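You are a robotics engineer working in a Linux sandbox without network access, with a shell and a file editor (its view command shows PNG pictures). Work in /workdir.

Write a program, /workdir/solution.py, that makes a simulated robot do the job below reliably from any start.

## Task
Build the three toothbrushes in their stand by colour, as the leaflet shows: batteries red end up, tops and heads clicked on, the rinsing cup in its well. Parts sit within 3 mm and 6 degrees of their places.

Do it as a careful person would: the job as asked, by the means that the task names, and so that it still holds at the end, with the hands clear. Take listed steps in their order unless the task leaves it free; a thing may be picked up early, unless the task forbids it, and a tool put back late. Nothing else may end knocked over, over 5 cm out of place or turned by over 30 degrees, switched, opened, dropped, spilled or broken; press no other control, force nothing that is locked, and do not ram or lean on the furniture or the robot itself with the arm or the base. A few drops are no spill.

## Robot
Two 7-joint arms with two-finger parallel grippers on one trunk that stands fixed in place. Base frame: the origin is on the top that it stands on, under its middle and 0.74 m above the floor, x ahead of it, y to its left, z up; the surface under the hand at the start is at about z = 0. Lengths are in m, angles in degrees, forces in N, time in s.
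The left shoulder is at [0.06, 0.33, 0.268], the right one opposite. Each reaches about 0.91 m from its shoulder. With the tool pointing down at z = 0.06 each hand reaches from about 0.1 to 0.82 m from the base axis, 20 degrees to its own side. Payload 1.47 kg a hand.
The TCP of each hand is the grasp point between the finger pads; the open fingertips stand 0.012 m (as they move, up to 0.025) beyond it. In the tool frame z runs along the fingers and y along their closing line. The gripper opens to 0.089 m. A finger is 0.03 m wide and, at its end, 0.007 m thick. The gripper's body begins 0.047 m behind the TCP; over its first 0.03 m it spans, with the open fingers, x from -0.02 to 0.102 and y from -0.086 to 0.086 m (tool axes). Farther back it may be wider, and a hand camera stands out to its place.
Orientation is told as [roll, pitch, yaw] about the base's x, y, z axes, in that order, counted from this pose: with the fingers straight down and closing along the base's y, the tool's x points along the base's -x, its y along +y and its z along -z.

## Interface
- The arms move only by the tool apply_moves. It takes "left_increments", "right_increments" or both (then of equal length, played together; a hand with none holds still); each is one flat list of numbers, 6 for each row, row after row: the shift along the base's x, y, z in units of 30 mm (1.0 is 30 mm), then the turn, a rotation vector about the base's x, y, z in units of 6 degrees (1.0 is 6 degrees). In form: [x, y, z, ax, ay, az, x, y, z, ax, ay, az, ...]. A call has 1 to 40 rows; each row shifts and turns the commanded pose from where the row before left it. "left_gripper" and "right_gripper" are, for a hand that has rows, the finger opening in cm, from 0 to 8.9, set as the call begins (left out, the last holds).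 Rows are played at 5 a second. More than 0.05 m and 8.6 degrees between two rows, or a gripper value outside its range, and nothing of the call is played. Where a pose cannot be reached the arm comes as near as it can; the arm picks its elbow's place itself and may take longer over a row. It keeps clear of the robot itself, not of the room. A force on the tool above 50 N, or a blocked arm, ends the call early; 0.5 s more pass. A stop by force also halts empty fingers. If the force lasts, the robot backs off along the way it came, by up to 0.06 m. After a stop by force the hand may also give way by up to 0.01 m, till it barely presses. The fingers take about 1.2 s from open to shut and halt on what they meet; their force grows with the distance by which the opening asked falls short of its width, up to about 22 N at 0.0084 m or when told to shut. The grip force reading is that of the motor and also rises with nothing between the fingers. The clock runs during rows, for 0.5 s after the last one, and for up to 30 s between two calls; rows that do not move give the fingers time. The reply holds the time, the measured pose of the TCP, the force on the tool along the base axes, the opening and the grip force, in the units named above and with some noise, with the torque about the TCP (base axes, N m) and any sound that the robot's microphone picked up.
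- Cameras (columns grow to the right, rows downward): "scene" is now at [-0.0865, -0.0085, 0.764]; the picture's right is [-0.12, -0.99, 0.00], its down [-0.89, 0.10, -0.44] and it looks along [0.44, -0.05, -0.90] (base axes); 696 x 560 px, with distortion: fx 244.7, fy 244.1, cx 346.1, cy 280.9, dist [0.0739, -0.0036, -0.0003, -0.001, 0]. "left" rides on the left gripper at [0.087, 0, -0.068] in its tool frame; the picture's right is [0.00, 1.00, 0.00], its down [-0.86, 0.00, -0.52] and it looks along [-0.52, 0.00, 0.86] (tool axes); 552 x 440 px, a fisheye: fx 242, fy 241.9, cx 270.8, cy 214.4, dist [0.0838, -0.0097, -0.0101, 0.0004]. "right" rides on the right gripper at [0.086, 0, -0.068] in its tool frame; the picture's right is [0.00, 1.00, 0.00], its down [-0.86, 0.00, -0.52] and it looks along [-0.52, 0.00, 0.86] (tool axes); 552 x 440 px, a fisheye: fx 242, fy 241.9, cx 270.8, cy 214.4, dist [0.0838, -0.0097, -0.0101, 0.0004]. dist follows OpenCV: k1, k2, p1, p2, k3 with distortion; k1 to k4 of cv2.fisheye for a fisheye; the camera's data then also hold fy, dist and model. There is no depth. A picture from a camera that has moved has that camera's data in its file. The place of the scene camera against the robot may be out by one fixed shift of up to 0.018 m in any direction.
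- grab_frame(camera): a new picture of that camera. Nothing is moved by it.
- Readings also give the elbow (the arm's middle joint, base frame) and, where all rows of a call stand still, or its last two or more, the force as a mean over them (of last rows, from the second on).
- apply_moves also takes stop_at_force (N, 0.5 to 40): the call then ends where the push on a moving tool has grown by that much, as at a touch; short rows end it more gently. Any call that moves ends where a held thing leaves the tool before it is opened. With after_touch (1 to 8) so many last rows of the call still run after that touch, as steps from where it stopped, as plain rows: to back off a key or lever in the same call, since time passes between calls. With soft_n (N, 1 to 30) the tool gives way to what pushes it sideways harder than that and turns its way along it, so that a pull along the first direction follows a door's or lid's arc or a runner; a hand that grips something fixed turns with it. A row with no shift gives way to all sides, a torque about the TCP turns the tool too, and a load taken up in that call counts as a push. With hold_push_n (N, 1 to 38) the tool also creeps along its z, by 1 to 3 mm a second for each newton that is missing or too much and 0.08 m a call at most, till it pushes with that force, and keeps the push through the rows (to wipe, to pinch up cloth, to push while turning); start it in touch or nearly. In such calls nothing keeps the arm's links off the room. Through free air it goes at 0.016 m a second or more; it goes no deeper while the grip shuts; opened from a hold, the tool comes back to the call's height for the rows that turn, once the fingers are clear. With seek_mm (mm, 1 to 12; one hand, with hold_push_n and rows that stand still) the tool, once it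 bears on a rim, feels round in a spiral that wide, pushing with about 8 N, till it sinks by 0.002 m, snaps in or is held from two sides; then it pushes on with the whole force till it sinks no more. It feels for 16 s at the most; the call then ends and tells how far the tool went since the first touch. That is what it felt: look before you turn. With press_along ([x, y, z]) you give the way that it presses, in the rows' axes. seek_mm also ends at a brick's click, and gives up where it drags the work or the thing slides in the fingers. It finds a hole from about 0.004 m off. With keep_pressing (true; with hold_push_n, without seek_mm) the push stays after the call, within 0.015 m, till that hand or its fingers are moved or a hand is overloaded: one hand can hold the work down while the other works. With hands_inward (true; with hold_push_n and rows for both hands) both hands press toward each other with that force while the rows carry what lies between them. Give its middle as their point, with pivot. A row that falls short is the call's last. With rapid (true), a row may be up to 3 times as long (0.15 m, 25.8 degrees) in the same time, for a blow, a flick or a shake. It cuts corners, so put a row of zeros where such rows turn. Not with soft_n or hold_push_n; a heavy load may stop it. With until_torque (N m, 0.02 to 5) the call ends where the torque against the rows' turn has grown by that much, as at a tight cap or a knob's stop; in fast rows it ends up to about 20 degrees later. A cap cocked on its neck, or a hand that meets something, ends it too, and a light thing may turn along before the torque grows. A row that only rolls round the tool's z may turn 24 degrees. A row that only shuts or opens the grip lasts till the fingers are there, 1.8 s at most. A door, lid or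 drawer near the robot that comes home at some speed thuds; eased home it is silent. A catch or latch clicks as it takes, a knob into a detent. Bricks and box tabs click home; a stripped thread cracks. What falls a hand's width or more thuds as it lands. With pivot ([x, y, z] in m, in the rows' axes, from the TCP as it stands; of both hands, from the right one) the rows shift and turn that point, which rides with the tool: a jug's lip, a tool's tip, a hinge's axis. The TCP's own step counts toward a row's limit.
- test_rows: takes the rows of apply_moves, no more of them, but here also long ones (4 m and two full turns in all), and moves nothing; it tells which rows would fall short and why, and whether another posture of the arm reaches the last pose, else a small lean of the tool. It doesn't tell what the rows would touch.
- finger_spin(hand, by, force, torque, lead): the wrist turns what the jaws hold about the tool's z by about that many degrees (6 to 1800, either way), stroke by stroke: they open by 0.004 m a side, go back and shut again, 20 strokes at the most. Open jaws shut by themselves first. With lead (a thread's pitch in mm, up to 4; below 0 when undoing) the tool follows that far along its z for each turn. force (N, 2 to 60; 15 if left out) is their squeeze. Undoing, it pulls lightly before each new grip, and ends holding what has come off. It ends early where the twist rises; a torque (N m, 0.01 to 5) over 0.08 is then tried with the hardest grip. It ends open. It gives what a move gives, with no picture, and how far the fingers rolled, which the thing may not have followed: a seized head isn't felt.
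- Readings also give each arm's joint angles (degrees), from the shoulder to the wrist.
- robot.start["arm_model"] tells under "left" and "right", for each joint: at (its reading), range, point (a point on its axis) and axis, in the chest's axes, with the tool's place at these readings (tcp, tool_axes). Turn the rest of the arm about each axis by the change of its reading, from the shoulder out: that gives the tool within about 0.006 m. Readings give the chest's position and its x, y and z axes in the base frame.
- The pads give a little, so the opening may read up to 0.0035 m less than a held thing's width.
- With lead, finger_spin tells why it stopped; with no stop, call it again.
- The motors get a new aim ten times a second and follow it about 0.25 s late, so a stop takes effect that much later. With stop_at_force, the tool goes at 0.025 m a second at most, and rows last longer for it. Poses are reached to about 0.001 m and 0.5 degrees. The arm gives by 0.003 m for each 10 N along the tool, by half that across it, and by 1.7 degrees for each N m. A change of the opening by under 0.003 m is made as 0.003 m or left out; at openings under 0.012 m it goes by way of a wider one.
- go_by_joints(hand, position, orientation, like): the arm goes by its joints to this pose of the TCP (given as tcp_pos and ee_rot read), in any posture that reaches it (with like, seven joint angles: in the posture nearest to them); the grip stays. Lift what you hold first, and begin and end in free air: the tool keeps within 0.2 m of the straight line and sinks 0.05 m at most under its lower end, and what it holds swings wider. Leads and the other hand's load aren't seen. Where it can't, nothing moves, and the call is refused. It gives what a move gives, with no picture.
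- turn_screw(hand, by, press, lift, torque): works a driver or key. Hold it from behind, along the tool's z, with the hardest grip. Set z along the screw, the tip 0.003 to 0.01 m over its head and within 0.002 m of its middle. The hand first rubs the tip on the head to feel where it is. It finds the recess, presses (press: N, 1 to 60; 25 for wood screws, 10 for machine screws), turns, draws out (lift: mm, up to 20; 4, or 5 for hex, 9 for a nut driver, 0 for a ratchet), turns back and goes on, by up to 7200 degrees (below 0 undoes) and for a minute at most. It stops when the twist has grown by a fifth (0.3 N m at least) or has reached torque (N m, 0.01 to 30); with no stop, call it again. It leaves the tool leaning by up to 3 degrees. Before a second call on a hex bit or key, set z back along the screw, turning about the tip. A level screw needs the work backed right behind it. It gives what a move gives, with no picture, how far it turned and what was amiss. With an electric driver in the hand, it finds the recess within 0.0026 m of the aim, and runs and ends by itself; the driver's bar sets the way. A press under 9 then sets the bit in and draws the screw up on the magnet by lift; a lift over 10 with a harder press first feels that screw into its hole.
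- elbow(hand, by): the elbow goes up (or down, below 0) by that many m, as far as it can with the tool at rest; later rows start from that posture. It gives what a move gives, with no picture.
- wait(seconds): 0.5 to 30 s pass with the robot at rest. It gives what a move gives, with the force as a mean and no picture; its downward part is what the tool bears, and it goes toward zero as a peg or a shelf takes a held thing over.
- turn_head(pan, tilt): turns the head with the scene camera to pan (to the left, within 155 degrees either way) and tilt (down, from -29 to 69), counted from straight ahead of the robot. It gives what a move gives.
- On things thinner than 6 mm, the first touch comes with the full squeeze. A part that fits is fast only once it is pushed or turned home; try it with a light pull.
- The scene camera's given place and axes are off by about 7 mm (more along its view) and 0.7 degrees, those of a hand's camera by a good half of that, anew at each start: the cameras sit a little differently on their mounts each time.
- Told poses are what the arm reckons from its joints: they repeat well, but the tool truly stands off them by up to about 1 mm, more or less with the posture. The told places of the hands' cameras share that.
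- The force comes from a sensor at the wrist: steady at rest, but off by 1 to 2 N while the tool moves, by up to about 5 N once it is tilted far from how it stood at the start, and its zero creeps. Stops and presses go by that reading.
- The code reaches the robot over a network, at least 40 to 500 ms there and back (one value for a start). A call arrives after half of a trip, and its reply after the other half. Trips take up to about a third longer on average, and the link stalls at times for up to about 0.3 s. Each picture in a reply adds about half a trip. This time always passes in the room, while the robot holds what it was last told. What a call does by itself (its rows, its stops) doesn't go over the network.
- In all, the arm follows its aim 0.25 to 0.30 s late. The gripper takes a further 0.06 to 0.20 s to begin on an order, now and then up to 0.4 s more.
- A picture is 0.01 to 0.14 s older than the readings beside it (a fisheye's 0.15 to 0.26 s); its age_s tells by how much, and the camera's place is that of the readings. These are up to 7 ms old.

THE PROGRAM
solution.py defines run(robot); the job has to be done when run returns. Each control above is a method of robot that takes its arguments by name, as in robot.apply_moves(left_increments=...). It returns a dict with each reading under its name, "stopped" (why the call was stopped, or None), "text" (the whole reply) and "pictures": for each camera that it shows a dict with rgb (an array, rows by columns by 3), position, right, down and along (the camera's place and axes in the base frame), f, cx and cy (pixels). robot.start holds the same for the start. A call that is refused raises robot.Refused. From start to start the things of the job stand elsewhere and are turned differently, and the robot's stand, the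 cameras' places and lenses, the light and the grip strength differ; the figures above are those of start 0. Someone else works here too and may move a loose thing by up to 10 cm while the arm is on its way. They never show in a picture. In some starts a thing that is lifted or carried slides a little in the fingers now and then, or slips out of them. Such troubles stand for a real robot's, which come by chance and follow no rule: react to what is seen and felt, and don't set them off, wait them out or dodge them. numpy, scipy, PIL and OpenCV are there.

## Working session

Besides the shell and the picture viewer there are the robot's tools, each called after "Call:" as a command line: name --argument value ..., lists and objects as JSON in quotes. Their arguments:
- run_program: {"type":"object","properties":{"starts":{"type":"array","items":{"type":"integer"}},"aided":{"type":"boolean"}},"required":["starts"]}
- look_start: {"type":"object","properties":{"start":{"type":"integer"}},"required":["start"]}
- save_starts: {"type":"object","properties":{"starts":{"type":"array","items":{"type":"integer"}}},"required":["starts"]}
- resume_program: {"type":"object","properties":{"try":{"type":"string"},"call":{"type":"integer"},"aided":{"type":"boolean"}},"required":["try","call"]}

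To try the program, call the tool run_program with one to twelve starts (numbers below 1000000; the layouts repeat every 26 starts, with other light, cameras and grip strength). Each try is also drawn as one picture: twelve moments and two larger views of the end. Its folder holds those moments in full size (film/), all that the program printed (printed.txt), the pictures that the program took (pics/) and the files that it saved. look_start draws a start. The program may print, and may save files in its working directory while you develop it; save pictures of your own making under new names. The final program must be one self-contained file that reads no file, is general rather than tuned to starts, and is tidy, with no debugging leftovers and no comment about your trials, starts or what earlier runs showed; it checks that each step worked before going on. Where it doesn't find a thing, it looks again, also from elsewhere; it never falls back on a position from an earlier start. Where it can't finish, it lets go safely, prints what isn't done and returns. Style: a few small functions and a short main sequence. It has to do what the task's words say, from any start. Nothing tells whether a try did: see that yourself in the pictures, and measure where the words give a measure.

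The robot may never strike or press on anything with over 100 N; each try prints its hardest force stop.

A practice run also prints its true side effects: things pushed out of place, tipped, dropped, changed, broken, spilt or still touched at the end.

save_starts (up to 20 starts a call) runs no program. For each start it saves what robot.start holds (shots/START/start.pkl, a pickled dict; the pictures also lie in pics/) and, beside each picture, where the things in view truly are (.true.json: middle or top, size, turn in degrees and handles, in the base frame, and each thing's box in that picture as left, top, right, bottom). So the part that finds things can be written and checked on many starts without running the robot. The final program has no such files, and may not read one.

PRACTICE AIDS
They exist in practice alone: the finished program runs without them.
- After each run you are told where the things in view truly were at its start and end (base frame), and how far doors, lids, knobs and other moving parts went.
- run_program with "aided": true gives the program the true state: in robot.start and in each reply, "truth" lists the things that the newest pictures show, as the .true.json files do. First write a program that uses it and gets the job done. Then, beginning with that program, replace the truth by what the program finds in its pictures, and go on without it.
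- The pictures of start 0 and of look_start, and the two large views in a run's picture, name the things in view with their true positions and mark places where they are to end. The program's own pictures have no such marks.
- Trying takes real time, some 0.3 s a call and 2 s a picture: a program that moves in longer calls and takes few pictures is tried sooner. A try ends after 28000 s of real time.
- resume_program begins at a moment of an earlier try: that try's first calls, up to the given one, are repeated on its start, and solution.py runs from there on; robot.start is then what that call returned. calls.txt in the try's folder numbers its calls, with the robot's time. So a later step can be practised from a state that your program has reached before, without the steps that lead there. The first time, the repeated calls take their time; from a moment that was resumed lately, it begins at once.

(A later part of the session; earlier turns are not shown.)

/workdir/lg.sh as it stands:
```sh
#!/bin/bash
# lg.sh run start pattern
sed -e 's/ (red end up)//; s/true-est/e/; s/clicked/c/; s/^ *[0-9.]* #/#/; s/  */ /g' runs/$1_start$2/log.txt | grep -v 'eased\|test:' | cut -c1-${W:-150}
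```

```bash
cd /workdir && cat src/d_find.py src/e_hand.py
```

```text
# ---------------------------------------------------------------- finding

def best_match(layers, yaws):
    """The place and yaw where templates fit maps of the table best. layers: (map, template points, weight)."""
    best, half = (-np.inf, None), 90
    for yaw in yaws:
        total = 0
        for chart, points, weight in layers:
            kernel = np.zeros((2 * half + 1,) * 2, np.float32)
            cells = np.round(put(pose(yaw=yaw), points)[:, :2] / CELL).astype(int) + half
            np.add.at(kernel, tuple(cells.T), weight / len(points))
            total = total + cv2.filter2D(chart.astype(np.float32), -1, kernel, borderType=cv2.BORDER_CONSTANT)
        if total.max() > best[0]:
            best = total.max(), pose(GRID.reshape(-1, 3)[total.argmax()], yaw)
    return best


def find_box(views, box, colour):
    """The pose of the stand or the block (but for a half turn), or None."""
    chart, = shares(views, GRID + box.max(0) * [0, 0, 1], colour)
    outward = np.sign(box - box.mean(0))
    border = ((box == box.min(0)) | (box == box.max(0)))[:, :2].any(1)
    layers = [(chart, box, 1), (chart, (box - 5 * MM * outward)[border], 1), (chart, (box + 8 * MM * outward)[border], -1)]
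    score, T = best_match(layers, range(0, 180, 3))
    return fit(views, [(box, colour)], T, on_table(turn=3))[0] if score > 1 else None


def find_stand(views):
    def ringed(T):
        return sum(shares(views, put(T, .9 * ring + .1 * ring.mean(0)), colour).mean() for ring, colour in RINGS)

    T = find_box(views, STAND, 'white')
    return None if T is None else max(T, T @ pose(STAND.mean(0) * [2, 2, 0], 180), key=ringed)


def find_leaflet(views):
    white, = shares(views, GRID, 'white')
    foot = lattice(range(4, 60, 8), range(-205, 206, 10), [0])
    front = lattice([-5, -12, -20], range(-205, 206, 10), [0])
    sides = lattice(range(4, 40, 4), [-225, -215, 215, 225], [0])
    score, T = best_match([(white, foot, 1), (white, front, -.7), (white, sides, -.3)], range(-40, 41, 2))
    return T if score > .45 else None


def filled(views, part, poses, size=.5):
    """For each pose, how much of the part's core (its body scaled by size) shows in its colours."""
    parts = []
    for points, colour in part.pieces:
        core = size * points[::max(1, len(points) // 47)] + (1 - size) * points.mean(0)
        parts.append(shares(views, np.array([put(T, core) for T in poses]), colour)[0].mean(1))
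    return np.mean(parts, axis=0)


def blobs(chart):
    count, labels, stats, middles = cv2.connectedComponentsWithStats((chart > .6).astype(np.uint8))
    return [GRID[0, 0] + np.r_[middles[i, ::-1], 0] * CELL for i in range(1, count) if stats[i, cv2.CC_STAT_AREA] > 2]


def upright(T):
    return T[2, 2] > .99


def slope_of(T):
    """The heading of a part's axis and its angle from the vertical."""
    return np.degrees([np.arctan2(T[1, 2], T[0, 2]), np.arccos(np.clip(T[2, 2], -1, 1))])


def sloped_pose(kind, middle, yaw, pitch):
    """A part by the place of its coloured middle and the slope of its axis. A top's button then faces sideways."""
    return pose(middle, yaw, pitch) @ pose((0, 0, -kind.middle), -90)


def lying_pose(kind, place, yaw):
    height, pitch = kind.lying
    return sloped_pose(kind, (*place[:2], height + kind.middle * np.cos(np.radians(pitch))), yaw, pitch)


def refit(views, part, T, reaches=(9, 6, 3, 2)):
    """Fits a resting part near T. The score is 1 if both its edges and its inside show as they should."""
    floor = DECK if T[2, 3] > 5 * MM and upright(T) else -1
    T, match = fit(views, part.pieces, T, on_table(turn=0 if upright(T) else 15), floor, reaches)
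    return T, match * min(1, filled(views, part, [T])[0] / .6)


def guesses(views, part, high, low, loose):
    for place in filter(loose, blobs(high)):
        for foot in (0, PEG) if part.kind is HEAD else (0,):
            yield pose(place + [0, 0, foot])
    for place in filter(loose, blobs(low)):
        poses = [lying_pose(part.kind, place, yaw) for yaw in range(0, 360, 15)]
        best = filled(views, part, poses, size=1).argmax()
        yield from (poses[best], poses[best - 12])


def overlap(a, b):
    axes = [put(T, np.outer(np.linspace(.15, .65, 6), [0, 0, part.kind.length])) for part, T in (a, b)]
    return norm(axes[0][:, None] - axes[1], axis=2).min() < .3 * (a[0].kind.width + b[0].kind.width)


def find_parts(views, parts, loose):
    """Sets the poses of the parts that are found at places that loose() accepts, and None for the others."""
    tints = sorted({part.tint for part in parts})
    high, low = (dict(zip(tints, shares(views, GRID + [0, 0, z * MM], *tints))) for z in (42, 9))
    found = []
    for part in {(part.kind, part.tint): part for part in parts}.values():
        for T in guesses(views, part, high[part.tint], low[part.tint], loose):
            if filled(views, part, [T])[0] > .3:
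                found.append((*refit(views, part, T, (13, 9, 6, 3, 2)), part))
    taken = []
    for part in parts:
        part.pose = None
    for T, score, like in sorted(found, key=lambda entry: -entry[1]):
        part = next((p for p in parts if p.pose is None and (p.kind, p.tint) == (like.kind, like.tint)), None)
        if part and score > .35 and not any(overlap((part, T), other) for other in taken):
            taken.append((part, T))
            part.pose = faced(views, part, T)[0] if upright(T) else T


def find_fallen(views, part, free):
    """The best pose and its score for a part at any height and slope, where free() accepts the points of its axis."""
    kind, chance, best = part.kind, np.random.default_rng(0), (None, 0)
    axis = np.outer(np.linspace(.1, .8, 5), [0, 0, kind.length])
    layers = [GRID + [0, 0, z * MM] for z in (9, 25, 42)]
    for place in blobs(np.max([shares(views, layer, part.tint)[0] * free(layer) for layer in layers], axis=0)):
        cells = lattice(range(-39, 40, 3), range(-39, 40, 3), range(6, 73, 3)) + place
        cells = cells[(shares(views, cells, part.tint)[0] > .75) & free(cells)]
        if len(cells) < 25:
            continue
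        tries = np.c_[chance.choice(cells, 900), chance.uniform(0, 360, 900), np.degrees(np.arccos(chance.uniform(-.7, 1, 900)))]
        for spread in (3, 2, 1, 0):
            poses = np.array([sloped_pose(kind, middle, yaw, pitch) for *middle, yaw, pitch in tries])
            score = filled(views, part, poses, size=1) * free(np.array([put(T, axis) for T in poses])).mean(1)
            leaders = tries[np.argsort(-score)[:15]]
            tries = np.repeat(leaders, 20, axis=0) + chance.normal(0, spread, (300, 5)) * [MM, MM, MM, 3, 3]
        *middle, yaw, pitch = leaders[0]
        for start in (sloped_pose(kind, middle, yaw, pitch), sloped_pose(kind, middle, yaw + 180, 180 - pitch)):
            freedoms = np.r_[np.eye(3, 6) * 10 * MM, np.c_[np.zeros((2, 3)), start[:3, :2].T] * .25]
            T, match = fit(views, part.pieces, start, freedoms, reaches=(9, 6, 4, 3, 2))
            T = sloped_pose(kind, put(T, np.array([0, 0, kind.middle])), *slope_of(T) * [1, not upright(T)])
            score = match * min(1, filled(views, part, [T])[0] / .6)
            if score > best[1] and free(put(T, axis)).all() and norm(T[:3, 3] - start[:3, 3]) < .025:
                best = T, score
    return best


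def faced(views, part, T):
    """T turned about its axis so that the button or bristles are where the views show them, and how well they show."""
    if part.kind.mark is None:
        return T, 0
    turns = np.arange(-180, 180, 1.0)
    poses = np.array([T @ pose(yaw=turn) for turn in turns])
    marks = np.array([put(P, part.kind.mark) for P in poses])
    beside = 1.15 * np.ptp(part.kind.mark[:, 2]) * T[:3, 2]
    hits = seen = 0
    for view in views:
        sight = view.frame[:3, 3] - marks.mean(1)
        facing = np.clip((unit(sight) * -poses[:, :3, 0]).sum(1) * 3, 0, 1) / norm(sight, axis=1) ** 2
        weight = facing * (sample(view.value, view.pixels(marks)) > .05).mean(1)
        pale = 1 - view.mask(part.colour) if part.kind is TOP else view.rgb.min(2) * (view.saturation < .36)
        on, above, below = (sample(pale, view.pixels(marks + shift)).mean(1) for shift in (0, beside, -beside))
        hits, seen = hits + weight * (on - (above + below) / 2), seen + weight
    score = hits / np.maximum(seen, .3 * np.max(seen) + 1e-9)
    peak = np.maximum(score - .6 * score.max(), 0) * (abs(wrapped(turns - turns[score.argmax()])) < 60)
    return T @ pose(yaw=np.angle(peak @ np.exp(1j * np.radians(turns)), deg=True)), score.max()


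# ---------------------------------------------------------------- the hands

WRIST = np.array([0, 0, .247])
OPEN = .088
ROBOT = np.concatenate([lathe((0, 65), (12, 65), (13, 50), (330, 50), sides=12) + [.06, y, 0] for y in (.33, -.33)]
                       + [lathe((0, 44), (60, 44), sides=12), lattice(range(-40, 66, 15), [-25, 0, 25], [70, 110]),
                          lattice([-20, 10], [-25, 0, 25], range(110, 280, 20))])
ROOM = np.array([.78, -.70])                # the walls ahead and to the right begin no nearer than this


def fingertips(opening):
    return np.interp(opening, [.03, .05, .089], [.025, .0226, .012])


def hand_boxes(opening):
    """Boxes (lowest corner, highest corner) that hold the half of the hand at y > 0."""
    pad, tip = opening / MM / 2, fingertips(opening) / MM
    out, bend, up = (np.interp(pad, [0, 15, 29, 44.5], link) for link in ([51, 65, 76, 87], [31, 32, 39, 48], [37, 43, 52, 66]))
    ys = np.linspace(pad + 13, out, 6)
    zs = np.interp((ys[1:] + ys[:-1]) / 2, [ys[0], pad + 30, out], [42 - tip, bend, up])
    return MM * np.array([[(-15, pad, -tip), (15, pad + 9, 45 - tip)],
                          [(-15, pad, 10 - tip), (15, pad + 13, 45 - tip)],
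                          *([(-9, inner, z), (9, outer, up + 24)] for inner, outer, z in zip([pad, *ys[1:]], ys[1:], zs)),
                          [(-33, 0, 47), (22, 53, 80)],
                          [(-37, 0, 70), (37, 53, 150)],
                          [(30, 0, 82), (56, 17, 122)],
                          [(-111, 0, 80), (-76, 14, 100)],
                          [(-100, 0, 67), (-76, 14, 80)],
                          [(-90, 0, 85), (-37, 14, 125)],
                          [(-42, 0, 150), (42, 42, 200)],
                          [(-95, 0, 205), (95, 125, 290)]])


def crowding(T, boxes, obstacles):
    """0 where the boxes at T have plenty of room, more the nearer they come to things, infinite where they touch."""
    local = put(inv(T), obstacles[norm(obstacles - put(T, WRIST / 2), axis=1) < .24])
    local[:, 1] = abs(local[:, 1])
    beyond = np.maximum(np.maximum(boxes[:, 0] - local[:, None], local[:, None] - boxes[:, 1]), 0)
    corners = put(T, boxes[:, list(product((0, 1), repeat=3)), [0, 1, 2]].reshape(-1, 8, 3))
    room = np.minimum(ROOM[0] - corners[..., 0], corners[..., 1] - ROOM[1]).min(1)
    gaps = np.minimum(np.sqrt((beyond ** 2).sum(2).min(0, initial=1)), room)
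    gaps[2:] = np.minimum(gaps[2:], corners[2:, :, 2].min(1))
    return np.inf if min(gaps.min(), corners[..., 2].min()) < 1.5 * MM else np.sum(np.maximum(1 - gaps / (25 * MM), 0) ** 3) * 3


def rows_along(start, path, stride=np.inf, turn=np.inf):
    rows = []
    for A, B in zip([start] + path, path):
        step = step_between(A, B)
        count = int(np.ceil(max(norm(step[:3]) / stride, np.degrees(norm(step[3:])) / turn, 1)))
        rows += [np.r_[step[:3] / .03, np.degrees(step[3:]) / 6] / count] * count
    return rows


class Arm:
    """An arm's kinematics. It works with its third joint at zero, which keeps the elbow up and off the walls."""

    def __init__(self, start, side):
        model, chest = start['arm_model'][side], start['chest position']
        self.sign = 1 if side == 'left' else -1
        self.zero, self.range = np.array(model['at']), np.transpose(model['range'])
        self.points, self.axes = np.add(model['point'], chest), unit(np.array(model['axis']))
        self.shoulder, self.home = self.points[1], pose(np.add(model['tcp'], chest))
        self.home[:3, :3] = Rotation.from_matrix(np.transpose(model['tool_axes']) * [-1, 1, -1]).as_matrix()

    def chain(self, joints):
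        """The hand's pose, and each joint's place and axis."""
        T, places, axes = np.eye(4), [], []
        turns = Rotation.from_rotvec(self.axes * (joints - self.zero)[:, None], degrees=True).as_matrix()
        for point, axis, turn in zip(self.points, self.axes, turns):
            places.append(put(T, point))
            axes.append(T[:3, :3] @ axis)
            T = T @ np.r_[np.c_[turn, point - turn @ point], [[0, 0, 0, 1]]]
        return T @ self.home, np.array(places), np.array(axes)

    def posture(self, T):
        """The joint angles that put the hand at T, or None."""
        joints = np.array([-self.sign * self.bearing(T), -20, 0, 110, 0, 80, self.twist(T)])
        for _ in range(30):
            H, places, axes = self.chain(joints)
            if apart(H, T) < .1 * MM:
                joints[6] = wrapped(joints[6])
                free = np.all(joints > self.range[0] + 3) and np.all(joints < self.range[1] - 3)
                return joints if free and joints[5] > 5 and places[3, 1] > ROOM[1] + .09 else None
            jacobian = np.c_[np.cross(axes, H[:3, 3] - places), axes].T * (np.arange(7) != 2)
            step = np.degrees(np.linalg.pinv(jacobian) @ step_between(H, T))
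            joints += step * min(1, 20 / abs(step).max())

    def bearing(self, T):
        x, y, _ = put(T, WRIST) - self.shoulder
        return np.degrees(np.arctan2(y, x))

    def twist(self, T):
        """About how far the wrist is wound from the middle of its range."""
        return wrapped(self.sign * (yaw_of(T) - self.bearing(T)) - 180)

    def effort(self, T):
        """How awkward a pose is."""
        arm, twist = put(T, WRIST) - self.shoulder, abs(self.twist(T))
        if twist > 168 or norm(arm[:2]) < .15 or norm(arm) > .70:
            return np.inf
        outward = -T[:2, 2] @ unit(arm[:2])     # pointing outward straightens the wrist, where it may flip over
        from_other = norm(put(T, WRIST)[:2] - self.shoulder[:2] * [1, -1])
        strains = [(twist - 130) / 30, (.27 - norm(arm[:2])) / .045, (norm(arm) - .55) / .06,
                   (outward - .25) / .15, (.34 - from_other) / .04]
        return np.sum(np.maximum(strains, 0) ** 2) + (pitch_of(T) / 35) ** 2


class Hand:
    def __init__(self, robot, side):
        self.robot, self.side, self.arm = robot, side, Arm(robot.start, side)
        self.rest = pose((.30, .50 * self.arm.sign, .32), 150 * self.arm.sign)
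        self.aloft = pose((.24, .20 * self.arm.sign, .60), 145 * self.arm.sign)     # turns the shoulder's bulge away
        self.mount = np.eye(4)
        self.load = self.hold = None    # the part it holds, and that part's pose in the hand
        self.read(robot.start)

    def read(self, reply):
        """Takes in a call's readings and tells why the call was stopped, if it was."""
        self.pose = pose(reply[f'{self.side}_tcp_pos'])
        self.pose[:3, :3] = Rotation.from_euler('xyz', reply[f'{self.side}_ee_rot'], degrees=True).as_matrix()
        self.opening, self.joints = reply[f'{self.side}_opening'], reply[f'{self.side}_joint angles']
        self.support = reply[f'{self.side}_wrist_force'][2]
        if self.load and any(sound in str(reply.get('heard')) for sound in ('snap', 'click')):
            self.load.clicked = True
        if self.load and self.opening < self.load.kind.width - 6 * MM:
            part, self.load, part.pose = self.load, None, None
            raise Setback(f'the {part} slipped out of the fingers')
        return reply['stopped']

    def look(self):
        self.read(self.robot.wait(seconds=.5))
        return View(self.robot.grab_frame(camera=self.side)['pictures'][self.side], self.mount)

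    @property
    def held(self):
        return self.pose @ self.hold

    def check_load(self, slide=5 * MM, shift=.5 * MM):
        """Measures in a picture how the held part has slid in the fingers, and gives that picture."""
        view, closing, freedoms = self.look(), self.pose[:3, 1], np.zeros((3, 6))
        freedoms[:, :3] = [0, 0, slide], 2 * MM * closing, shift * np.cross(closing, [0, 0, 1])
        T, match = fit([view], self.load.pieces, self.held, freedoms, self.load.kind.rim, (12, 8, 5, 3, 2))
        DEBUG_held(self, 'over', view, T, match)
        if match < .25:
            raise Setback(f'the {self.load} does not sit in the fingers as it should')
        self.hold = inv(self.pose) @ T
        return view

    def can_follow(self, path):
        increments = {f'{self.side}_increments': np.ravel(rows_along(self.pose, path)).tolist()}
        try:
            return 'every row is in reach' in self.robot.test_rows(**increments)['text']
        except self.robot.Refused:
            return False

    def play(self, T=None, stride=.045, still=0, **options):
        """Moves straight to T, stays for so many rows, and tells why it was stopped if it was."""
        rows = rows_along(self.pose, [] if T is None else [T], stride, 8.4) + [np.zeros(6)] * still
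        return self.read(self.robot.apply_moves(**{f'{self.side}_increments': np.ravel(rows[:40]).tolist()}, **options))

    def move(self, T, **options):
        """Moves straight through free air."""
        if self.play(T, **options) or apart(self.pose, T) > 5 * MM:
            raise Setback(f'the {self.side} hand did not get where it was going')

    def swing(self, goal):
        """Goes to these joint angles in hops so short that the robot takes them directly; by rows where it declines."""
        hops = int(abs(goal - self.joints)[:6].max() / 65) + 1
        for joints in np.linspace(self.joints, goal, hops + 1)[1:]:
            path = [self.arm.chain(between)[0] for between in np.linspace(self.joints, joints, 9)[1:]]
            position, angles = path[-1][:3, 3], Rotation.from_matrix(path[-1][:3, :3]).as_euler('xyz', degrees=True)
            try:
                if self.read(self.robot.go_by_joints(hand=self.side, position=position.tolist(),
                                                     orientation=angles.tolist(), like=joints.tolist())):
                    raise Setback(f'the {self.side} arm was stopped on its way')
            except self.robot.Refused:
                for T in path:
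                    self.move(T)

    def line_up(self, T):
        """Brings the foot of the held part as exactly as can be to where it is with the hand at T."""
        self.move(T, still=1)
        for _ in range(4):
            miss = (T @ self.hold - self.held)[:3, 3] * [1, 1, 0]
            if norm(miss) < .4 * MM:
                break
            self.move(pose(.8 * miss) @ self.pose, still=1)

    def lift(self, height):
        self.move(raised(self.pose, height), stride=.02)

    def lower(self, depth, force):
        """Goes down by depth or till it meets something, and tells whether it did."""
        return bool(self.play(raised(self.pose, -depth), stride=4 * MM, stop_at_force=force))

    def press(self, force, **options):
        self.play(still=8, hold_push_n=force, press_along=[0, 0, -1], **options)

    def ease(self, unloaded):
        """Rises till the hand no longer presses on anything."""
        for _ in range(5):
            if self.support - unloaded < 2:
                break
            self.play(raised(self.pose, .3 * MM * (self.support - unloaded)), still=2)

    def set_opening(self, opening):
        self.play(still=4, **{f'{self.side}_gripper': round(opening * 100, 2)})
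```

```bash
cd /workdir && cat src/f_bench.py
```

```text
# ---------------------------------------------------------------- the bench: what is where, and ways across it

HOVER = .07
CRUISE = .18        # at this height the hand and its load pass over any loose part
OUTLOOKS = [(.34, .36, 30), (.36, .06, 0), (.36, .14, 130), (.32, .42, 190)]        # x, y, yaw of the left hand
OTHER_OUTLOOKS = [(.44, .44, 90), (.42, .20, 50), (.26, .10, 70), (.30, .22, 220)]


def covers(T, points, place):
    """Whether places lie over or under a thing at T, if that is known."""
    local = put(inv(T), place) if T is not None else place + np.inf
    return np.all(((points.min(0) < local) & (local < points.max(0)))[..., :2], axis=-1)


def boxes_of(opening, part=None, hold=None):
    if part is None:
        return hand_boxes(opening)
    points = put(hold, part.points)
    return np.r_[hand_boxes(opening), [[points.min(0) * [1, 0, 1], points.max(0)]]]


def cheapest(options, count):
    return [option for option in sorted(options, key=lambda option: option[0])[:count] if option[0] < np.inf]


class Bench:
    def __init__(self, robot):
        self.hands = [Hand(robot, 'left'), Hand(robot, 'right')]
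        self.parts = [Part(kind, colour) for kind in (GRIP, BATTERY, TOP, HEAD) for colour in COLOURS]
        self.parts.append(Part(CUP, 'yellow'))
        self.stand = self.block = self.leaflet = None

    def seat(self, part):
        return self.stand @ pose((0, WELLS[part.colour], part.kind.seat))

    def resting(self, *but):
        """The parts that are not held and whose poses are known, with these poses."""
        return [(part, self.seat(part) if part.built else part.pose) for part in self.parts
                if part.pose is not None and part not in but and all(part is not hand.load for hand in self.hands)]

    def obstacles(self, *but):
        things = [(self.stand, STAND), (self.block, BLOCK), (self.block, PEGS), (self.leaflet, LEAFLET)]
        things += [(T, part.points) for part, T in self.resting(*but)]
        return np.concatenate([ROBOT] + [put(T, points) for T, points in things if T is not None])

    def way(self, hand, A, B, boxes):
        """Poses from above A to above B as the arm swings, at the lowest height with room to spare; or None."""
        obstacles, options = self.obstacles(), []
        for height in np.arange(CRUISE, .41, .02):
            ends = [hand.arm.posture(raised(T, max(height - T[2, 3], 0))) for T in (A, B)]
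            if all(joints is not None for joints in ends):
                path = [hand.arm.chain(joints)[0] for joints in np.linspace(*ends, 31)]
                worst = max(min(crowding(T, boxes, obstacles), 99) + 50 * max(CRUISE - .01 - T[2, 3], 0) for T in path)
                options.append((worst + 3 * height, path))
                if worst < .05:
                    break
        return min(options, key=lambda option: option[0])[1] if options else None

    def can_visit(self, hand, *stops):
        """Whether the arm can go from stop to stop. Each is a pose and the boxes of the hand on its way there."""
        path = [hand.pose]
        for T, boxes in stops:
            way = None if hand.arm.posture(T) is None else self.way(hand, path[-1], T, boxes)
            if way is None:
                return False
            path += way[::2] + [T]
        return hand.can_follow(path[1:])

    def travel(self, hand, T):
        way = self.way(hand, hand.pose, T, boxes_of(hand.opening, hand.load, hand.hold))
        if way is None:
            raise Setback(f'the {hand.side} arm finds no way')
        if apart(hand.pose, way[0]) > 4 * MM:
            hand.move(way[0])
        hand.swing(hand.arm.posture(way[-1]))
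        if apart(hand.pose, T) > 4 * MM:
            hand.move(T)

    def park(self):
        """Takes the empty hands out of each other's way, the lower one first, and opens them."""
        for hand in sorted(self.hands, key=lambda hand: hand.pose[2, 3]):
            if apart(hand.pose, hand.rest) > 4 * MM:
                self.travel(hand, hand.rest)
            if hand.opening < OPEN - 4 * MM:
                hand.set_opening(OPEN)

    def make_room(self, T):
        """Raises the arm that stands next to T, so that the other one fits by."""
        hand = min(self.hands, key=lambda hand: norm(hand.arm.shoulder - T[:3, 3]))
        self.travel(hand, hand.aloft)

    def look_round(self, outlooks):
        views = []
        for hand in self.hands:
            for x, y, yaw in outlooks:
                self.travel(hand, pose((x, y * hand.arm.sign, .30), yaw * hand.arm.sign))
                views.append(hand.look())
            self.park()
        return views

    def look_at(self, T):
        """A close view of a place from its -x side, or from as near to that side as a hand gets."""
        obstacles, boxes, options = self.obstacles(), hand_boxes(OPEN), []
        for turn, back, height in product((0, -15, 15, -30, 30, -50, 50), (.05, 0, -.04), (.12, .16, .20, .24)):
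            outlook = pose(T[:3, 3], yaw_of(T) + turn) @ pose((-back, 0, height))
            cost = crowding(outlook, boxes, obstacles) + (turn / 15) ** 2 + 25 * (height - back)
            options += [(cost + hand.arm.effort(outlook), hand, outlook) for hand in self.hands]
        for _, hand, outlook in cheapest(options, 15):
            if self.can_visit(hand, (outlook, boxes)):
                self.travel(hand, outlook)
                view = hand.look()
                self.park()
                return view
        raise Setback('no hand gets a close look')

    def calibrate(self, views):
        """Measures how each hand's camera sits on its mount, from the stand's rings seen from several sides."""
        for hand in reversed(self.hands):
            own = [view for view in views if view.mount is hand.mount]
            for twist, height, ahead in ((230, .2, 0), (140, .14, .03), (50, .14, -.03), (50, .22, .05)):
                T = pose(self.stand[:3, 3], hand.arm.bearing(self.stand) + hand.arm.sign * twist) @ pose((ahead, 0, height))
                while crowding(T, hand_boxes(hand.opening), self.obstacles()) > .1 and T[2, 3] < .3:
                    T = raised(T, .02)
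                if self.can_visit(hand, (T, hand_boxes(hand.opening))):
                    self.travel(hand, T)
                    own.append(hand.look())
            self.park()
            self.stand, _ = fit(own, RINGS, self.stand, on_table(turn=5), reaches=(12, 9, 6, 3, 2, 2), calibrate=True)

    def find_fixtures(self, views):
        found = find_stand(views), find_box(views, BLOCK, 'wood'), find_leaflet(views)
        self.stand, self.block, self.leaflet = (old if new is None else new for new, old
                                                in zip(found, (self.stand, self.block, self.leaflet)))

    def find_loose_parts(self, views):
        def loose(place):
            return not (covers(self.stand, STAND, place) or covers(self.leaflet, LEAFLET, place))

        find_parts(views, [part for part in self.parts if not part.built], loose)
        for part in filter(self.on_peg, self.parts):
            part.pose = part.pose @ pose(yaw=(yaw_of(self.block) - yaw_of(part.pose) + 90) % 180 - 90)

    def on_peg(self, part):
        return part.pose is not None and part.pose[2, 3] == PEG and covers(self.block, BLOCK, part.pose[:3, 3])

    def get_ready(self):
        """Finds the stand, measures the cameras by it and then finds everything."""
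        for hand in self.hands:
            hand.play(raised(hand.pose, .37 - hand.pose[2, 3]))
        for hand in self.hands:
            hand.swing(hand.arm.posture(hand.rest))
        views = []
        for outlooks in (OUTLOOKS, OTHER_OUTLOOKS):
            if self.stand is None:
                views += self.look_round(outlooks)
                self.find_fixtures(views)
        if self.stand is None:
            raise Setback('the stand is nowhere to be seen')
        self.find_loose_parts(views)
        self.calibrate(views)
        self.find_fixtures(views)
        self.find_loose_parts(views)

    def find_fallen(self, views, part):
        """Takes a pose at any height and slope for the part if that fits the views clearly better than its present one."""
        def free(points):
            clear = ~covers(self.leaflet, LEAFLET, points)
            for other, T in self.resting(part):
                local = put(inv(T), points) - [0, 0, other.kind.middle]
                clear &= (norm(local[..., :2], axis=-1) > other.kind.width / 2) | (abs(local[..., 2]) > .6 * other.kind.length)
            return clear

        T, score = find_fallen(views, part, free)
        if score > max(.35, 0 if part.pose is None else 1.15 * refit(views, part, part.pose, (2,))[1]):
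            part.pose = T
        DEBUG_fallen(part, T, score)

    def search(self, part):
        """Looks for a part on its seat and all over the table; from other places too if it is not found."""
        views, part.built = [], False
        for outlooks in (OUTLOOKS, OTHER_OUTLOOKS):
            views += self.look_round(outlooks)
            self.find_fixtures(views)
            self.find_loose_parts(views)
            self.find_fallen(views, part)
            if self.shows_seated(self.look_at(self.seat(part)), part):
                part.pose, part.built = self.seat(part), part.clicked or not part.kind.click
            elif part.pose is not None and not upright(part.pose):
                middle = put(part.pose, np.array([0, 0, part.kind.middle])) * [1, 1, 0]
                views += [self.look_at(pose(middle, slope_of(part.pose)[0] + side)) for side in (-90, 90)]
                self.find_fallen(views, part)
            if part.pose is not None:
                return
        raise Setback(f'the {part} is nowhere to be seen')

    def measure_stand(self, view):
        """Takes the stand's place anew from a close view of its rings and of what is built so far."""
        pieces = RINGS + [(put(inv(self.stand) @ self.seat(part), points), colour) for part in self.parts
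                          if part.built and part.kind is not BATTERY for points, colour in part.pieces]
        T, match = fit([view], pieces, self.stand, on_table(3 * MM, turn=1), .029, (7, 5, 3, 2))
        DEBUG_stand(self, T, match)
        if match > .4:
            self.stand = T
        return match > .4

    def shows_seated(self, view, part):
        self.measure_stand(view)
        seat = self.seat(part)
        T, match = fit([view], part.pieces, seat, np.diag([MM, MM, MM, 0, 0, 0]), part.kind.rim, (4, 3, 2))
        last = part.pieces[-1][0]
        tinted = shares([view], put(T, (last + last.mean(0)) / 2), part.tint).mean()
        DEBUG_seen('seated', part, T, match, tinted)
        return match > .35 and tinted > .1 and apart(T, seat) < 4 * MM

    def face(self, part):
        """Finds which way a standing part faces, going round it till its front shows. Gives the likely error in degrees."""
        for _ in range(6):
            view = self.look_at(part.pose)
            T = relocate(view, part)
            front, shown = faced([view], part, T)
            DEBUG_seen('faced', part, front, shown)
            part.pose = front if shown > part.kind.contrast else T @ pose(yaw=90)
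            if abs(wrapped(yaw_of(part.pose) - yaw_of(T))) < 30:
                x, y, _ = put(inv(front), view.frame[:3, 3])
                return 1 + (np.degrees(np.arctan2(y, -x)) / 17) ** 2
        raise Setback(f'the front of the {part} is not to be seen')


def relocate(view, part):
    """The pose of a resting part as a close view shows it."""
    T, score = refit([view], part, part.pose)
    DEBUG_seen('relocated', part, T, score)
    if score < (.3 if upright(T) else .4):
        raise Setback(f'the {part} is not where it was')
    return T


# ---------------------------------------------------------------- choosing a hand and a grasp

def wide(part):
    return 1.15 * part.kind.width + 10 * MM


def upright_grasps(part):
    """Hand poses on a standing part, each with a cost: the pads are best kept off a top's button."""
    for yaw, pitch in product(range(-180, 180, 180 if part.kind is HEAD else 15), (0, -20, 20, -35, 35)):
        if part.kind is not HEAD or pitch == 0:
            cost = 6 * (part.kind is TOP and 30 < abs(yaw) < 150)
            yield part.pose @ pose((0, 0, part.kind.pinch), yaw, pitch) @ pose((0, 0, 10 * MM)), cost


def lying_grasps(part, leans, reaches):
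    """Hand poses on a lying part, so far from its foot and leaning so much toward its upper end, each with a cost.

    The fingertips stay just clear of the table, or of where the table would be if the part lay flat on it.
    """
    kind = part.kind
    table = part.pose @ inv(pose((0, 0, kind.lying[0]), pitch=kind.lying[1]) @ pose(yaw=-90))
    for lean, reach, (yaw, sign) in product(leans, reaches, ((0, 1), (180, -1))):
        height = max(2.5 * MM, kind.width / 2 - 13 * MM) + 15 * MM * np.sin(np.radians(abs(lean)))
        yield table @ pose((reach, 0, height), yaw, sign * lean) @ pose((0, 0, fingertips(kind.width))), 100 * abs(reach - reaches[0])


def righting_grasps(part, leans=range(35, 56, 5)):
    return lying_grasps(part, leans, [max(18 * MM, .75 * part.kind.width - 4 * MM)])


def shifting_grasps(part):
    return lying_grasps(part, range(-40, 41, 20), np.multiply([.35, .2, .5], part.kind.length))


def standing_places(bench, part):
    """Upright poses on the table with nothing near them, each with a cost for how far off it is."""
    obstacles = bench.obstacles(part)[::2, :2]
    return [(pose(place, yaw), 2 * norm(place - part.pose[:3, 3]) + 10 * max(abs(place[1]) - .48, 0))
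            for place in lattice(range(200, 641, 40), range(-560, 561, 40), [0])
            if norm(obstacles - place[:2], axis=1).min() > .075 for yaw in range(0, 360, 30)]


def lying_places(bench, part):
    """Lying poses on the table, each with a cost for how hard it is to stand the part up from there."""
    obstacles, boxes, options = bench.obstacles(part), hand_boxes(wide(part)), []
    for place, cost in standing_places(bench, part):
        T = lying_pose(part.kind, place[:3, 3], yaw_of(place))
        _, (grasp, _) = righting_grasps(Part(part.kind, part.colour, T), [40])
        options.append((cost + min(hand.arm.effort(grasp) for hand in bench.hands), T, grasp))
    return [(T, cost + crowding(grasp, boxes, obstacles)) for cost, T, grasp in cheapest(options, 200)]


def choose(bench, part, grasps, targets, dearest=np.inf, hands=None):
    """The easiest (hand, part's pose in that hand, target) for taking the part to one of the targets, or None."""
    boxes, known, options, tried = hand_boxes(wide(part)), {}, [], set()
    at_start = bench.obstacles(part)
    at_end = bench.obstacles(part, *[other for other in bench.parts if other.built and other.colour == part.colour])

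    def key(hand, T):
        return hand, np.round(T + 1e-7, 3).tobytes()

    def tightness(hand, T, obstacles):
        if key(hand, T) not in known:
            known[key(hand, T)] = np.inf if hand.arm.posture(T) is None else max(
                crowding(raised(T, height), boxes, obstacles) for height in (0, .03, HOVER))
        return known[key(hand, T)]

    for (grasp, cost), hand in product(grasps, hands or bench.hands):
        arm = hand.arm
        if arm.effort(grasp) < np.inf and tightness(hand, grasp, at_start) < np.inf:
            hold, best = inv(grasp) @ part.pose, (np.inf, None)
            ends = [(T, T @ inv(hold), extra) for T, extra in targets]
            ends = [(extra + arm.effort(end) + abs(arm.twist(end) - arm.twist(grasp)) / 600, T, end) for T, end, extra in ends]
            for least, T, end in cheapest(ends, 60):
                if least < best[0] and least + tightness(hand, end, at_end) < best[0]:
                    best = least + tightness(hand, end, at_end), T
            options.append((cost + arm.effort(grasp) + tightness(hand, grasp, at_start) + best[0], hand, hold, best[1]))
    for cost, hand, hold, T in cheapest(options, len(options)):
        stops = (part.pose @ inv(hold), boxes), (T @ inv(hold), boxes_of(part.kind.width, part, hold))
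        if cost < dearest and key(hand, T @ inv(hold)) not in tried and bench.can_visit(hand, *stops[hand.load is part:]):
            DEBUG_plan(part, cost, hand, hold, T)
            return hand, hold, T
        tried.add(key(hand, T @ inv(hold)))
```

```bash
cd /workdir && cat src/g_work.py
```

```text
# ---------------------------------------------------------------- the work

TAPS = [(0, 0), (1.5, 0), (-1.5, 0), (3, 0), (-3, 0), *product((.8, -.8, 2.4, -2.4), (1.6, -1.6))]     # mm, in the hand's axes


def grasp(bench, hand, part, hold):
    """Looks at the part from above its grasp, goes down and grips it."""
    hand.set_opening(wide(part))
    bench.travel(hand, raised(part.pose @ inv(hold), HOVER))
    part.pose = relocate(hand.look(), part)
    hand.move(raised(part.pose @ inv(hold), HOVER))
    if hand.lower(HOVER, force=4):
        raise Setback(f'the fingers met something on their way down to the {part}')
    hand.set_opening(part.kind.squeeze)
    if abs(hand.opening - part.kind.width) > 5 * MM:
        hand.set_opening(wide(part))
        raise Setback(f'the fingers did not close on the {part}')
    hand.load, hand.hold = part, inv(hand.pose) @ part.pose
    hand.hold[1, 3] = 0


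def pick_up(bench, hand, part, hold):
    grasp(bench, hand, part, hold)
    part.clicked = False
    hand.lift(HOVER)


def let_go(hand):
    part, hand.load = hand.load, None
    hand.set_opening(wide(part))
    hand.lift(HOVER)


def set_down(bench, hand, target):
    bench.travel(hand, raised(target @ inv(hand.hold), .03))
    hand.lower(.04, force=3)
    DEBUG_foot(hand, 'set')
    hand.load.pose = target
    let_go(hand)
    bench.park()


def carry(bench, part, plan):
    if plan is None:
        raise Setback(f'no hand can get at the {part}')
    hand, hold, target = plan
    pick_up(bench, hand, part, hold)
    set_down(bench, hand, target)


def stand_up(bench, part):
    """Stands a lying part on the table. If no hand can lean over it, it is only laid somewhere better."""
    carry(bench, part, choose(bench, part, righting_grasps(part), standing_places(bench, part), dearest=9)
          or choose(bench, part, shifting_grasps(part), lying_places(bench, part)))


def lower_into(hand, above):
    """Lowers the held part from the hand's pose above its seat; if it lands on the rim, the hand feels round for the hole."""
    kind = hand.load.kind
    hand.line_up(above)
    touched = hand.lower(hand.held[2, 3] - kind.seat + 8 * MM, force=4)
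    DEBUG_foot(hand, 'lowered')
    if hand.held[2, 3] > kind.entered:
        hand.press(6, seek_mm=5)
        DEBUG_foot(hand, 'sought')
    if hand.held[2, 3] > kind.entered:
        hand.check_load()
    return touched and hand.held[2, 3] < kind.entered + 1.5 * MM


def feel_shaft(hand, above):
    """Sets the held head lightly on the shaft's tip, beside its hole. That tells how high it sits in the fingers."""
    hand.line_up(above @ pose((0, 4.5 * MM, 0)))
    if not hand.lower(.018, force=3):
        raise Setback(f'the {hand.load} does not meet its shaft')
    DEBUG_foot(hand, 'felt')
    hand.hold = inv(hand.pose) @ raised(hand.held, HEAD.rim - hand.held[2, 3])
    hand.lift(.02)


def lower_onto_shaft(hand, above):
    """Lowers the held head at its best guess and then at places around that, till it sinks onto the shaft."""
    for ahead, aside in TAPS:
        hand.line_up(above @ pose((ahead * MM, aside * MM, 0)))
        touched = hand.lower(.016, force=3)
        DEBUG_foot(hand, 'lowered')
        if hand.held[2, 3] < HEAD.entered:
            return touched
        hand.lift(5 * MM)
    return False


def insert(bench, hand, turn):
    """Puts the held part on its seat, turned by so much against the stand, and clicks it home if it is that kind."""
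    part, kind = hand.load, hand.load.kind

    def over_rim(height):
        return raised(bench.seat(part) @ pose(yaw=turn) @ inv(hand.hold), kind.rim - kind.seat + height)

    bench.travel(hand, over_rim(.04))
    if not bench.measure_stand(hand.check_load()):
        raise Setback('the stand is not where it was')
    hand.move(over_rim(.04), still=2)
    unloaded = hand.support
    if kind is HEAD:
        feel_shaft(hand, over_rim(.01))
        bench.measure_stand(hand.check_load(slide=0, shift=2 * MM))
    if not (lower_onto_shaft(hand, over_rim(5 * MM)) if kind is HEAD else lower_into(hand, over_rim(.01))):
        raise Setback(f'the {part} does not go in')
    for factor in (1, 1.25, 1.5):
        if kind.click and not part.clicked:
            hand.press(factor * kind.click)
            DEBUG_foot(hand, 'pressed')
    hand.ease(unloaded)
    if kind.click and not part.clicked:
        raise Setback(f'the {part} does not click')
    part.pose = bench.seat(part)
    let_go(hand)


def pass_on(bench, part):
    """Stands a part nearer to its seat and turned like it, where a hand can take it in another way."""
    bench.park()
    seat = bench.seat(part)
    places = [(T, 80 * apart(T, seat) ** 2) for T, _ in standing_places(bench, part)]
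    carry(bench, part, choose(bench, part, upright_grasps(part), places))


def build_in(bench, part):
    """Takes a standing part to its seat, or on toward it if no hand can go the whole way."""
    turns = range(0, 360, 15) if part.kind.mark is None else [0]
    seats = [(bench.seat(part) @ pose(yaw=turn), 0) for turn in turns]
    plan = choose(bench, part, upright_grasps(part), seats)
    if plan is None:
        bench.make_room(bench.seat(part))
        plan = choose(bench, part, upright_grasps(part), seats)
    if plan is None:
        return pass_on(bench, part)
    hand, hold, target = plan
    pick_up(bench, hand, part, hold)
    insert(bench, hand, yaw_of(inv(bench.stand) @ target))
    if not bench.shows_seated(hand.look(), part):
        raise Setback(f'the {part} is not seen in its place')
    part.built = True
    bench.park()


def turn_to_front(bench, top):
    """Checks that a built top's button faces the stand's front, and turns it there if it does not."""
    for _ in range(3):
        doubt = bench.face(top)
        target = pose(top.pose[:3, 3], yaw_of(bench.stand))
        if abs(yaw_of(inv(target) @ top.pose)) < 2 + doubt:
            return
        plan = choose(bench, top, upright_grasps(top), [(target, 0)])
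        if plan:
            hand, hold, _ = plan
            grasp(bench, hand, top, hold)
            top.pose = pose(hand.held[:3, 3], yaw_of(bench.stand))
            hand.play(top.pose @ inv(hand.hold), still=2)
            let_go(hand)
            bench.park()
    raise Setback(f'the {top} does not face the front')


def put_aside(bench, hand):
    """Sets the held part down on a free place or, if there is no way to one, on whatever is under the hand."""
    part, part.pose = hand.load, hand.held
    for places in (standing_places, lying_places):
        plan = hand.load and choose(bench, part, [(hand.pose, 0)], places(bench, part), hands=[hand])
        if plan:
            with suppress(Setback):
                set_down(bench, hand, plan[2])
    if hand.load:
        any(hand.lower(.1, force=3) for _ in range(4))
        let_go(hand)


def clear_hands(bench):
    """Lifts the hands out of whatever they were doing, sets down what they hold and parks them."""
    for hand in bench.hands:
        if hand.load and (hand.load.built or hand.load.clicked):
            let_go(hand)
        hand.play(raised(hand.pose, HOVER * (hand.pose[2, 3] < .25)), stride=.02)
        if hand.load:
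            put_aside(bench, hand)
    bench.park()


def place(bench, part):
    """All that it takes to bring a part from where it was found to its place."""
    for _ in range(5):
        if part.built:
            return turn_to_front(bench, part) if part.kind is TOP else None
        if not upright(part.pose):
            stand_up(bench, part)
        else:
            if part.kind.mark is not None and not bench.on_peg(part):
                bench.face(part)
            build_in(bench, part)
    raise Setback(f'the {part} does not get to its place')


def finish(bench, part, lost=False):
    """Places a part, looking for it anew after each setback."""
    for _ in range(7):
        try:
            if lost or part.pose is None:
                clear_hands(bench)
                bench.search(part)
            return place(bench, part)
        except Setback as setback:
            print(f'{setback}; looking again')
            lost = True
    raise Setback(f'the {part} cannot be built in')


def check_result(bench):
    """Looks once more at the heads and the cup, and puts right what is not in its place."""
    for part in bench.parts:
        if part.kind in (HEAD, CUP) and not bench.shows_seated(bench.look_at(bench.seat(part)), part):
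            finish(bench, part, lost=True)


def run(robot):
    bench = Bench(robot)
    try:
        bench.get_ready()
        for part in bench.parts:
            finish(bench, part)
        check_result(bench)
    except Setback as setback:
        print(f'giving up: {setback}')
        with suppress(Setback):
            clear_hands(bench)
    missing = ', '.join(str(part) for part in bench.parts if not part.built)
    print(f'not done: {missing}' if missing else 'the toothbrushes are built and the cup is in its well')
```

```bash
cd /workdir && cat dev/debug.py && ./lg.sh 025 15 | awk -F'[# ]' '$2>=190 && $2<=420' | cut -c1-170 | head -150
```

```text
# ================= development only
import pickle, time
LOG=open('log.txt','w'); TRUTH={}; NOW={'t':0,'n':0,'pic':0}; RECORD=[]
def log(*a): print(f"{NOW['t']:6.1f} #{NOW['n']}",*a,file=LOG,flush=True)
def f1(v,k=1e3): return '('+' '.join(f'{x*k:.1f}' for x in np.ravel(v))+')'
class Spy:
    def __init__(s,r): s._r=r; s.start=r.start; s.Refused=r.Refused
    def __getattr__(s,name):
        def call(**kw):
            NOW['n']+=1; t0=NOW['t']+min(30,time.process_time()-NOW.get('cpu',0))
            try: r=getattr(s._r,name)(**kw)
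            except s.Refused as e: log('REFUSED',name,str(e)[:200]); raise
            NOW['t']=r.get('t',t0); NOW['cpu']=time.process_time()
            if name=='go_by_joints':
                h=kw['hand']+'_joint angles'; extra=r['t']-t0-1.13-.0196*abs(np.subtract(r[h],NOW.get(h,s.start[h]))).max()
                if extra>1.5: log(f'   slow hop {extra:.1f}',NOW.get(h),r[h])
            for h in('left_joint angles','right_joint angles'):
                if h in r: NOW[h]=r[h]
            if r.get('truth'): TRUTH['now']=r['truth']
            if name=='grab_frame': NOW['pic']=NOW['n']
            if name=='go_by_joints' and abs(np.subtract(r[kw['hand']+'_joint angles'],kw['like'])).max()>35: log('   unlike',np.round(kw['like']),np.round(r[kw['hand']+'_joint angles']))
            if name=='test_rows':
                if 'every row is in reach' not in r['text']: log('   test:',r['text'][:170].replace('\n',' '))
            elif name!='grab_frame':
                odd=[l for l in r['text'].split('\n') if not l.startswith(('left_','right_','chest','head','t:','left joints','right joints','truth'))]
                odd=[l for l in odd if 'by as much as was asked' not in l and not l.startswith(('hardest press','stops so far'))]
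                if odd: log('   txt:',' | '.join(odd)[:230])
                for h in('left','right'):
                    J=r[h+'_joint angles']
                    if (r[h+'_elbow'][2]<.33 or abs(J[4])>110 or J[5]<10) and (h+'_increments' in kw) and not NOW.get('odd'): log('   posture',h,r[h+'_elbow'],np.round(J)); NOW['odd']=1
            return r
        return call
NAME={'grip':'brush grip','top':'motor top','head':'brush head','cup':'cup','battery':'battery'}
def true_of(part,T):
    c=put(T,np.array([0,0,part.kind.length/2]))
    L=[t for t in TRUTH.get('now',[]) if NAME[part.kind.name] in t['name'] and (part.kind in(BATTERY,CUP) or part.colour in t['name'])]
    if not L: return '',None
    t=min(L,key=lambda t:norm(c-t['centre'])); e=np.array(t['centre'])-c
    if part.kind is HEAD: e=e+T[:3,0]*.0025
    y=f" dyaw {wrapped(t['yaw']+90-yaw_of(T)):.0f}" if part.kind.mark is not None and upright(T) else ''
    return f"true-est {f1(e)} tilt {t['tilt']}{y}",e
def DEBUG_plan(part,cost,hand,hold,T):
    NOW['odd']=0
    a,b=part.pose@inv(hold),T@inv(hold)
    log(f'PLAN {part} {hand.side} cost {cost:.1f} from {f1(a[:3,3],1e2)} tw {hand.arm.twist(a):.0f} p {pitch_of(a):.0f} to {f1(b[:3,3],1e2)} tw {hand.arm.twist(b):.0f} p {pitch_of(b):.0f}')
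def DEBUG_seen(tag,part,T,score,*more):
    log(f'  {tag} {part} {score:.2f}',*[f'{m:.2f}' for m in more],f1(T[:3,3]),true_of(part,T)[0])
    RECORD.append(dict(tag=tag,pic=NOW['pic'],kind=part.kind.name,colour=part.colour,T=T,score=score,truth=TRUTH.get('now')))
def DEBUG_held(hand,tag,view,T,match):
    s,e=true_of(hand.load,T)
    log(f'  held {match:.2f} o {hand.opening*1e3:.1f} slid {f1((T-hand.held)[:3,3])}',s)
    RECORD.append(dict(tag=tag,pic=NOW['pic'],kind=hand.load.kind.name,colour=hand.load.colour,T=hand.held,hand=hand.pose,hold=hand.hold.copy(),score=match,truth=TRUTH.get('now')))
def DEBUG_stand(bench,T,score):
    log(f'  stand {score:.2f}',f1((T-bench.stand)[:2,3]),f'{wrapped(yaw_of(T)-yaw_of(bench.stand)):.1f}')
    RECORD.append(dict(tag='stand',pic=NOW['pic'],T=T,T0=bench.stand,score=score,truth=TRUTH.get('now')))
def DEBUG_foot(hand,tag):
    log(f'  {tag} foot {f1(hand.held[:3,3])} Fz {hand.support} o {hand.opening*1e3:.1f}')
_run=run; _Bench=Bench; _print=print; BENCH=[]
def Bench(robot): BENCH.append(_Bench(robot)); return BENCH[-1]
def print(*a,**k):
    _print(*a,**k)
    if 'file' not in k: log('PRINT',*a)
def run(robot):
    t=time.process_time()
    try: _run(Spy(robot))
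    finally:
        log('cpu',round(time.process_time()-t)); b=BENCH[-1]
        pickle.dump(dict(record=RECORD,mounts={h.side:h.mount for h in b.hands},stand=b.stand),open('record.pkl','wb'))
def DEBUG_fallen(part,T,score):
    if T is not None: log(f'  fallen {part} {score:.2f} taken {part.pose is T}',f1(T[:3,3]),f1(slope_of(T),1),true_of(part,T)[0])
    if part.pose is not None and part.pose is not T: log(f'  found {part}',f1(part.pose[:3,3]),f1(slope_of(part.pose),1),true_of(part,part.pose)[0])
#194 relocated pink battery 0.76 (430.4 -303.3 0.0) e (-0.4 0.3 0.0) tilt 0
#198 txt: stopped in row 4 (right hand): the held thing left the tool; the commanded pose is now the measured one
#198 PRINT the pink battery slipped out of the fingers; looking again
#228 fallen pink battery 0.76 taken False (199.3 -173.5 -0.5) (0.0 0.0) e (-0.3 0.5 0.5) tilt 0
#228 found pink battery (199.3 -173.6 0.0) (0.0 0.0) e (-0.3 0.6 0.0) tilt 0
#237 stand 0.93 (0.9 0.0) 0.0
#237 seated pink battery 0.08 0.00 (310.9 123.2 46.0) e (28.1 -53.2 0.0) tilt 0
#238 PLAN pink battery right cost 2.8 from (19.8 -17.0 5.9) tw 139 p 20 to (31.1 12.0 10.5) tw -48 p 20
#244 relocated pink battery 0.48 (199.3 -174.0 0.0) e (-0.3 1.0 0.0) tilt 0
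#252 held 0.49 o 14.1 slid (0.3 -1.5 -2.4) e (-0.4 1.0 1.1) tilt 0
#252 stand 0.84 (0.2 0.5) 0.2
#256 lowered foot (311.4 123.6 50.6) Fz 0.5 o 14.1
#260 stand 0.92 (-0.1 -0.2) -0.0
#260 seated pink battery 0.24 0.90 (310.7 122.1 46.5) e (0.3 1.9 -0.5) tilt 0
#260 PRINT the pink battery is not seen in its place; looking again
#291 fallen pink battery 0.79 taken False (433.5 -305.6 5.3) (138.6 88.4) e (0.2 0.1 1.0) tilt 90
#291 found pink battery (433.2 -305.4 7.0) (138.6 90.0) e (0.5 -0.2 -0.0) tilt 90
#300 stand 0.89 (0.5 -0.0) 0.0
#300 seated pink battery 0.60 0.97 (310.9 123.4 45.6) e (0.1 0.6 0.4) tilt 0
#328 fallen green battery 0.79 taken False (433.5 -305.9 4.9) (138.3 88.1) e (0.2 0.3 1.3) tilt 90
#328 found green battery (433.0 -305.7 7.0) (138.1 90.0) e (0.6 0.0 -0.0) tilt 90
#335 stand 0.92 (0.6 0.2) 0.2
#335 seated green battery 0.00 0.00 (283.3 177.0 46.0) e (27.7 -53.0 0.0) tilt 0
#349 fallen green battery 0.72 taken False (433.5 -305.9 6.3) (138.3 89.2) e (0.2 0.3 0.4) tilt 90
#349 found green battery (433.0 -305.7 7.0) (138.1 90.0) e (0.6 0.0 -0.0) tilt 90
#350 PLAN green battery right cost 1.5 from (42.0 -29.4 2.7) tw 48 p -0 to (41.1 -37.9 2.8) tw 52 p -0
#355 relocated green battery 0.74 (434.6 -306.6 7.0) e (-0.9 1.0 -0.0) tilt 90
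#359 txt: stopped in row 4 (right hand): the held thing left the tool; the commanded pose is now the measured one
#359 PRINT the green battery slipped out of the fingers; looking again
#390 fallen green battery 0.82 taken False (433.3 -306.8 5.0) (138.1 87.9) e (0.3 0.1 1.1) tilt 90
#390 found green battery (432.9 -306.6 7.0) (137.9 90.0) e (0.6 -0.1 -0.0) tilt 90
#397 stand 0.92 (0.7 0.4) 0.2
#397 seated green battery 0.00 0.00 (283.5 177.1 46.0) e (27.5 -53.1 0.0) tilt 0
#411 fallen green battery 0.73 taken False (433.3 -306.8 5.9) (138.1 88.7) e (0.3 0.1 0.5) tilt 90
#411 found green battery (432.9 -306.6 7.0) (137.9 90.0) e (0.6 -0.1 -0.0) tilt 90
#412 PLAN green battery right cost 1.5 from (42.0 -29.5 2.7) tw 48 p -0 to (41.1 -37.9 2.8) tw 52 p -0
#417 relocated green battery 0.74 (434.2 -307.9 7.0) e (-0.6 1.2 -0.0) tilt 90
```

```bash
cd /workdir && ./lg.sh 025 15 | awk -F'[# ]' '$2>=417 && $2<=520' | cut -c1-170 | head -50; grep -h 'left the tool' runs/02*/log.txt | cut -c1-100; grep -h 'slipped' runs/02*/log.txt | cut -c1-100; ls runs | tail -20
```

```text
#417 relocated green battery 0.74 (434.2 -307.9 7.0) e (-0.6 1.2 -0.0) tilt 90
#425 set foot (419.0 -394.2 6.9) Fz 0.5 o 14.1
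#431 PLAN green battery right cost 3.4 from (40.1 -36.2 3.0) tw 88 p 50 to (42.8 -42.0 3.7) tw 82 p -40
#436 relocated green battery 0.84 (419.4 -394.0 7.0) e (0.1 1.3 -0.0) tilt 90
#445 set foot (440.6 -399.9 -0.8) Fz 1.0 o 14.1
#451 PLAN green battery right cost 0.7 from (43.8 -40.3 5.9) tw 97 p -20 to (28.6 17.5 10.5) tw 90 p -20
#456 relocated green battery 0.84 (439.7 -400.4 0.0) e (0.3 0.4 0.0) tilt 0
#465 held 0.86 o 14.1 slid (-1.5 -0.1 -2.1) e (1.0 0.5 1.0) tilt 1
#465 stand 0.83 (0.1 0.1) 0.0
#469 lowered foot (283.2 177.7 50.6) Fz -0.4 o 14.1
#473 stand 0.81 (0.1 0.0) -0.1
#473 seated green battery 0.96 0.92 (284.0 177.0 45.4) e (0.0 1.0 0.6) tilt 0
#477 PLAN blue top left cost 1.5 from (40.3 47.1 2.8) tw 13 p -0 to (44.3 47.8 2.8) tw -51 p -0
#482 relocated blue top 0.78 (423.9 486.1 16.0) e (0.2 1.3 0.6) tilt 94
#490 set foot (464.7 465.6 15.7) Fz -0.5 o 29.6
#496 PLAN blue top left cost 3.8 from (43.2 48.5 2.9) tw -82 p 55 to (44.0 42.4 3.7) tw -81 p -39
#502 relocated blue top 0.98 (466.2 465.5 16.0) e (0.7 1.8 0.6) tilt 94
#511 set foot (439.7 440.5 -0.3) Fz 0.1 o 29.6
 772.8 #451    txt: heard: thud | stopped (left hand): the held thing left the tool; the commanded p
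 346.7 #198    txt: stopped in row 4 (right hand): the held thing left the tool; the commanded pose 
 658.2 #359    txt: stopped in row 4 (right hand): the held thing left the tool; the commanded pose 
 772.8 #451 PRINT the pink top slipped out of the fingers; looking again
 346.7 #198 PRINT the pink battery (red end up) slipped out of the fingers; looking again
 658.2 #359 PRINT the green battery (red end up) slipped out of the fingers; looking again
017_start8
018_start8
019_start8
020_start8
021_start4
022_start8
023_start8
024_start13
024_start19
024_start23
024_start4
024_start5
024_start8
025_start10
025_start11
025_start12
025_start14
025_start15
025_start23
025_start7
```

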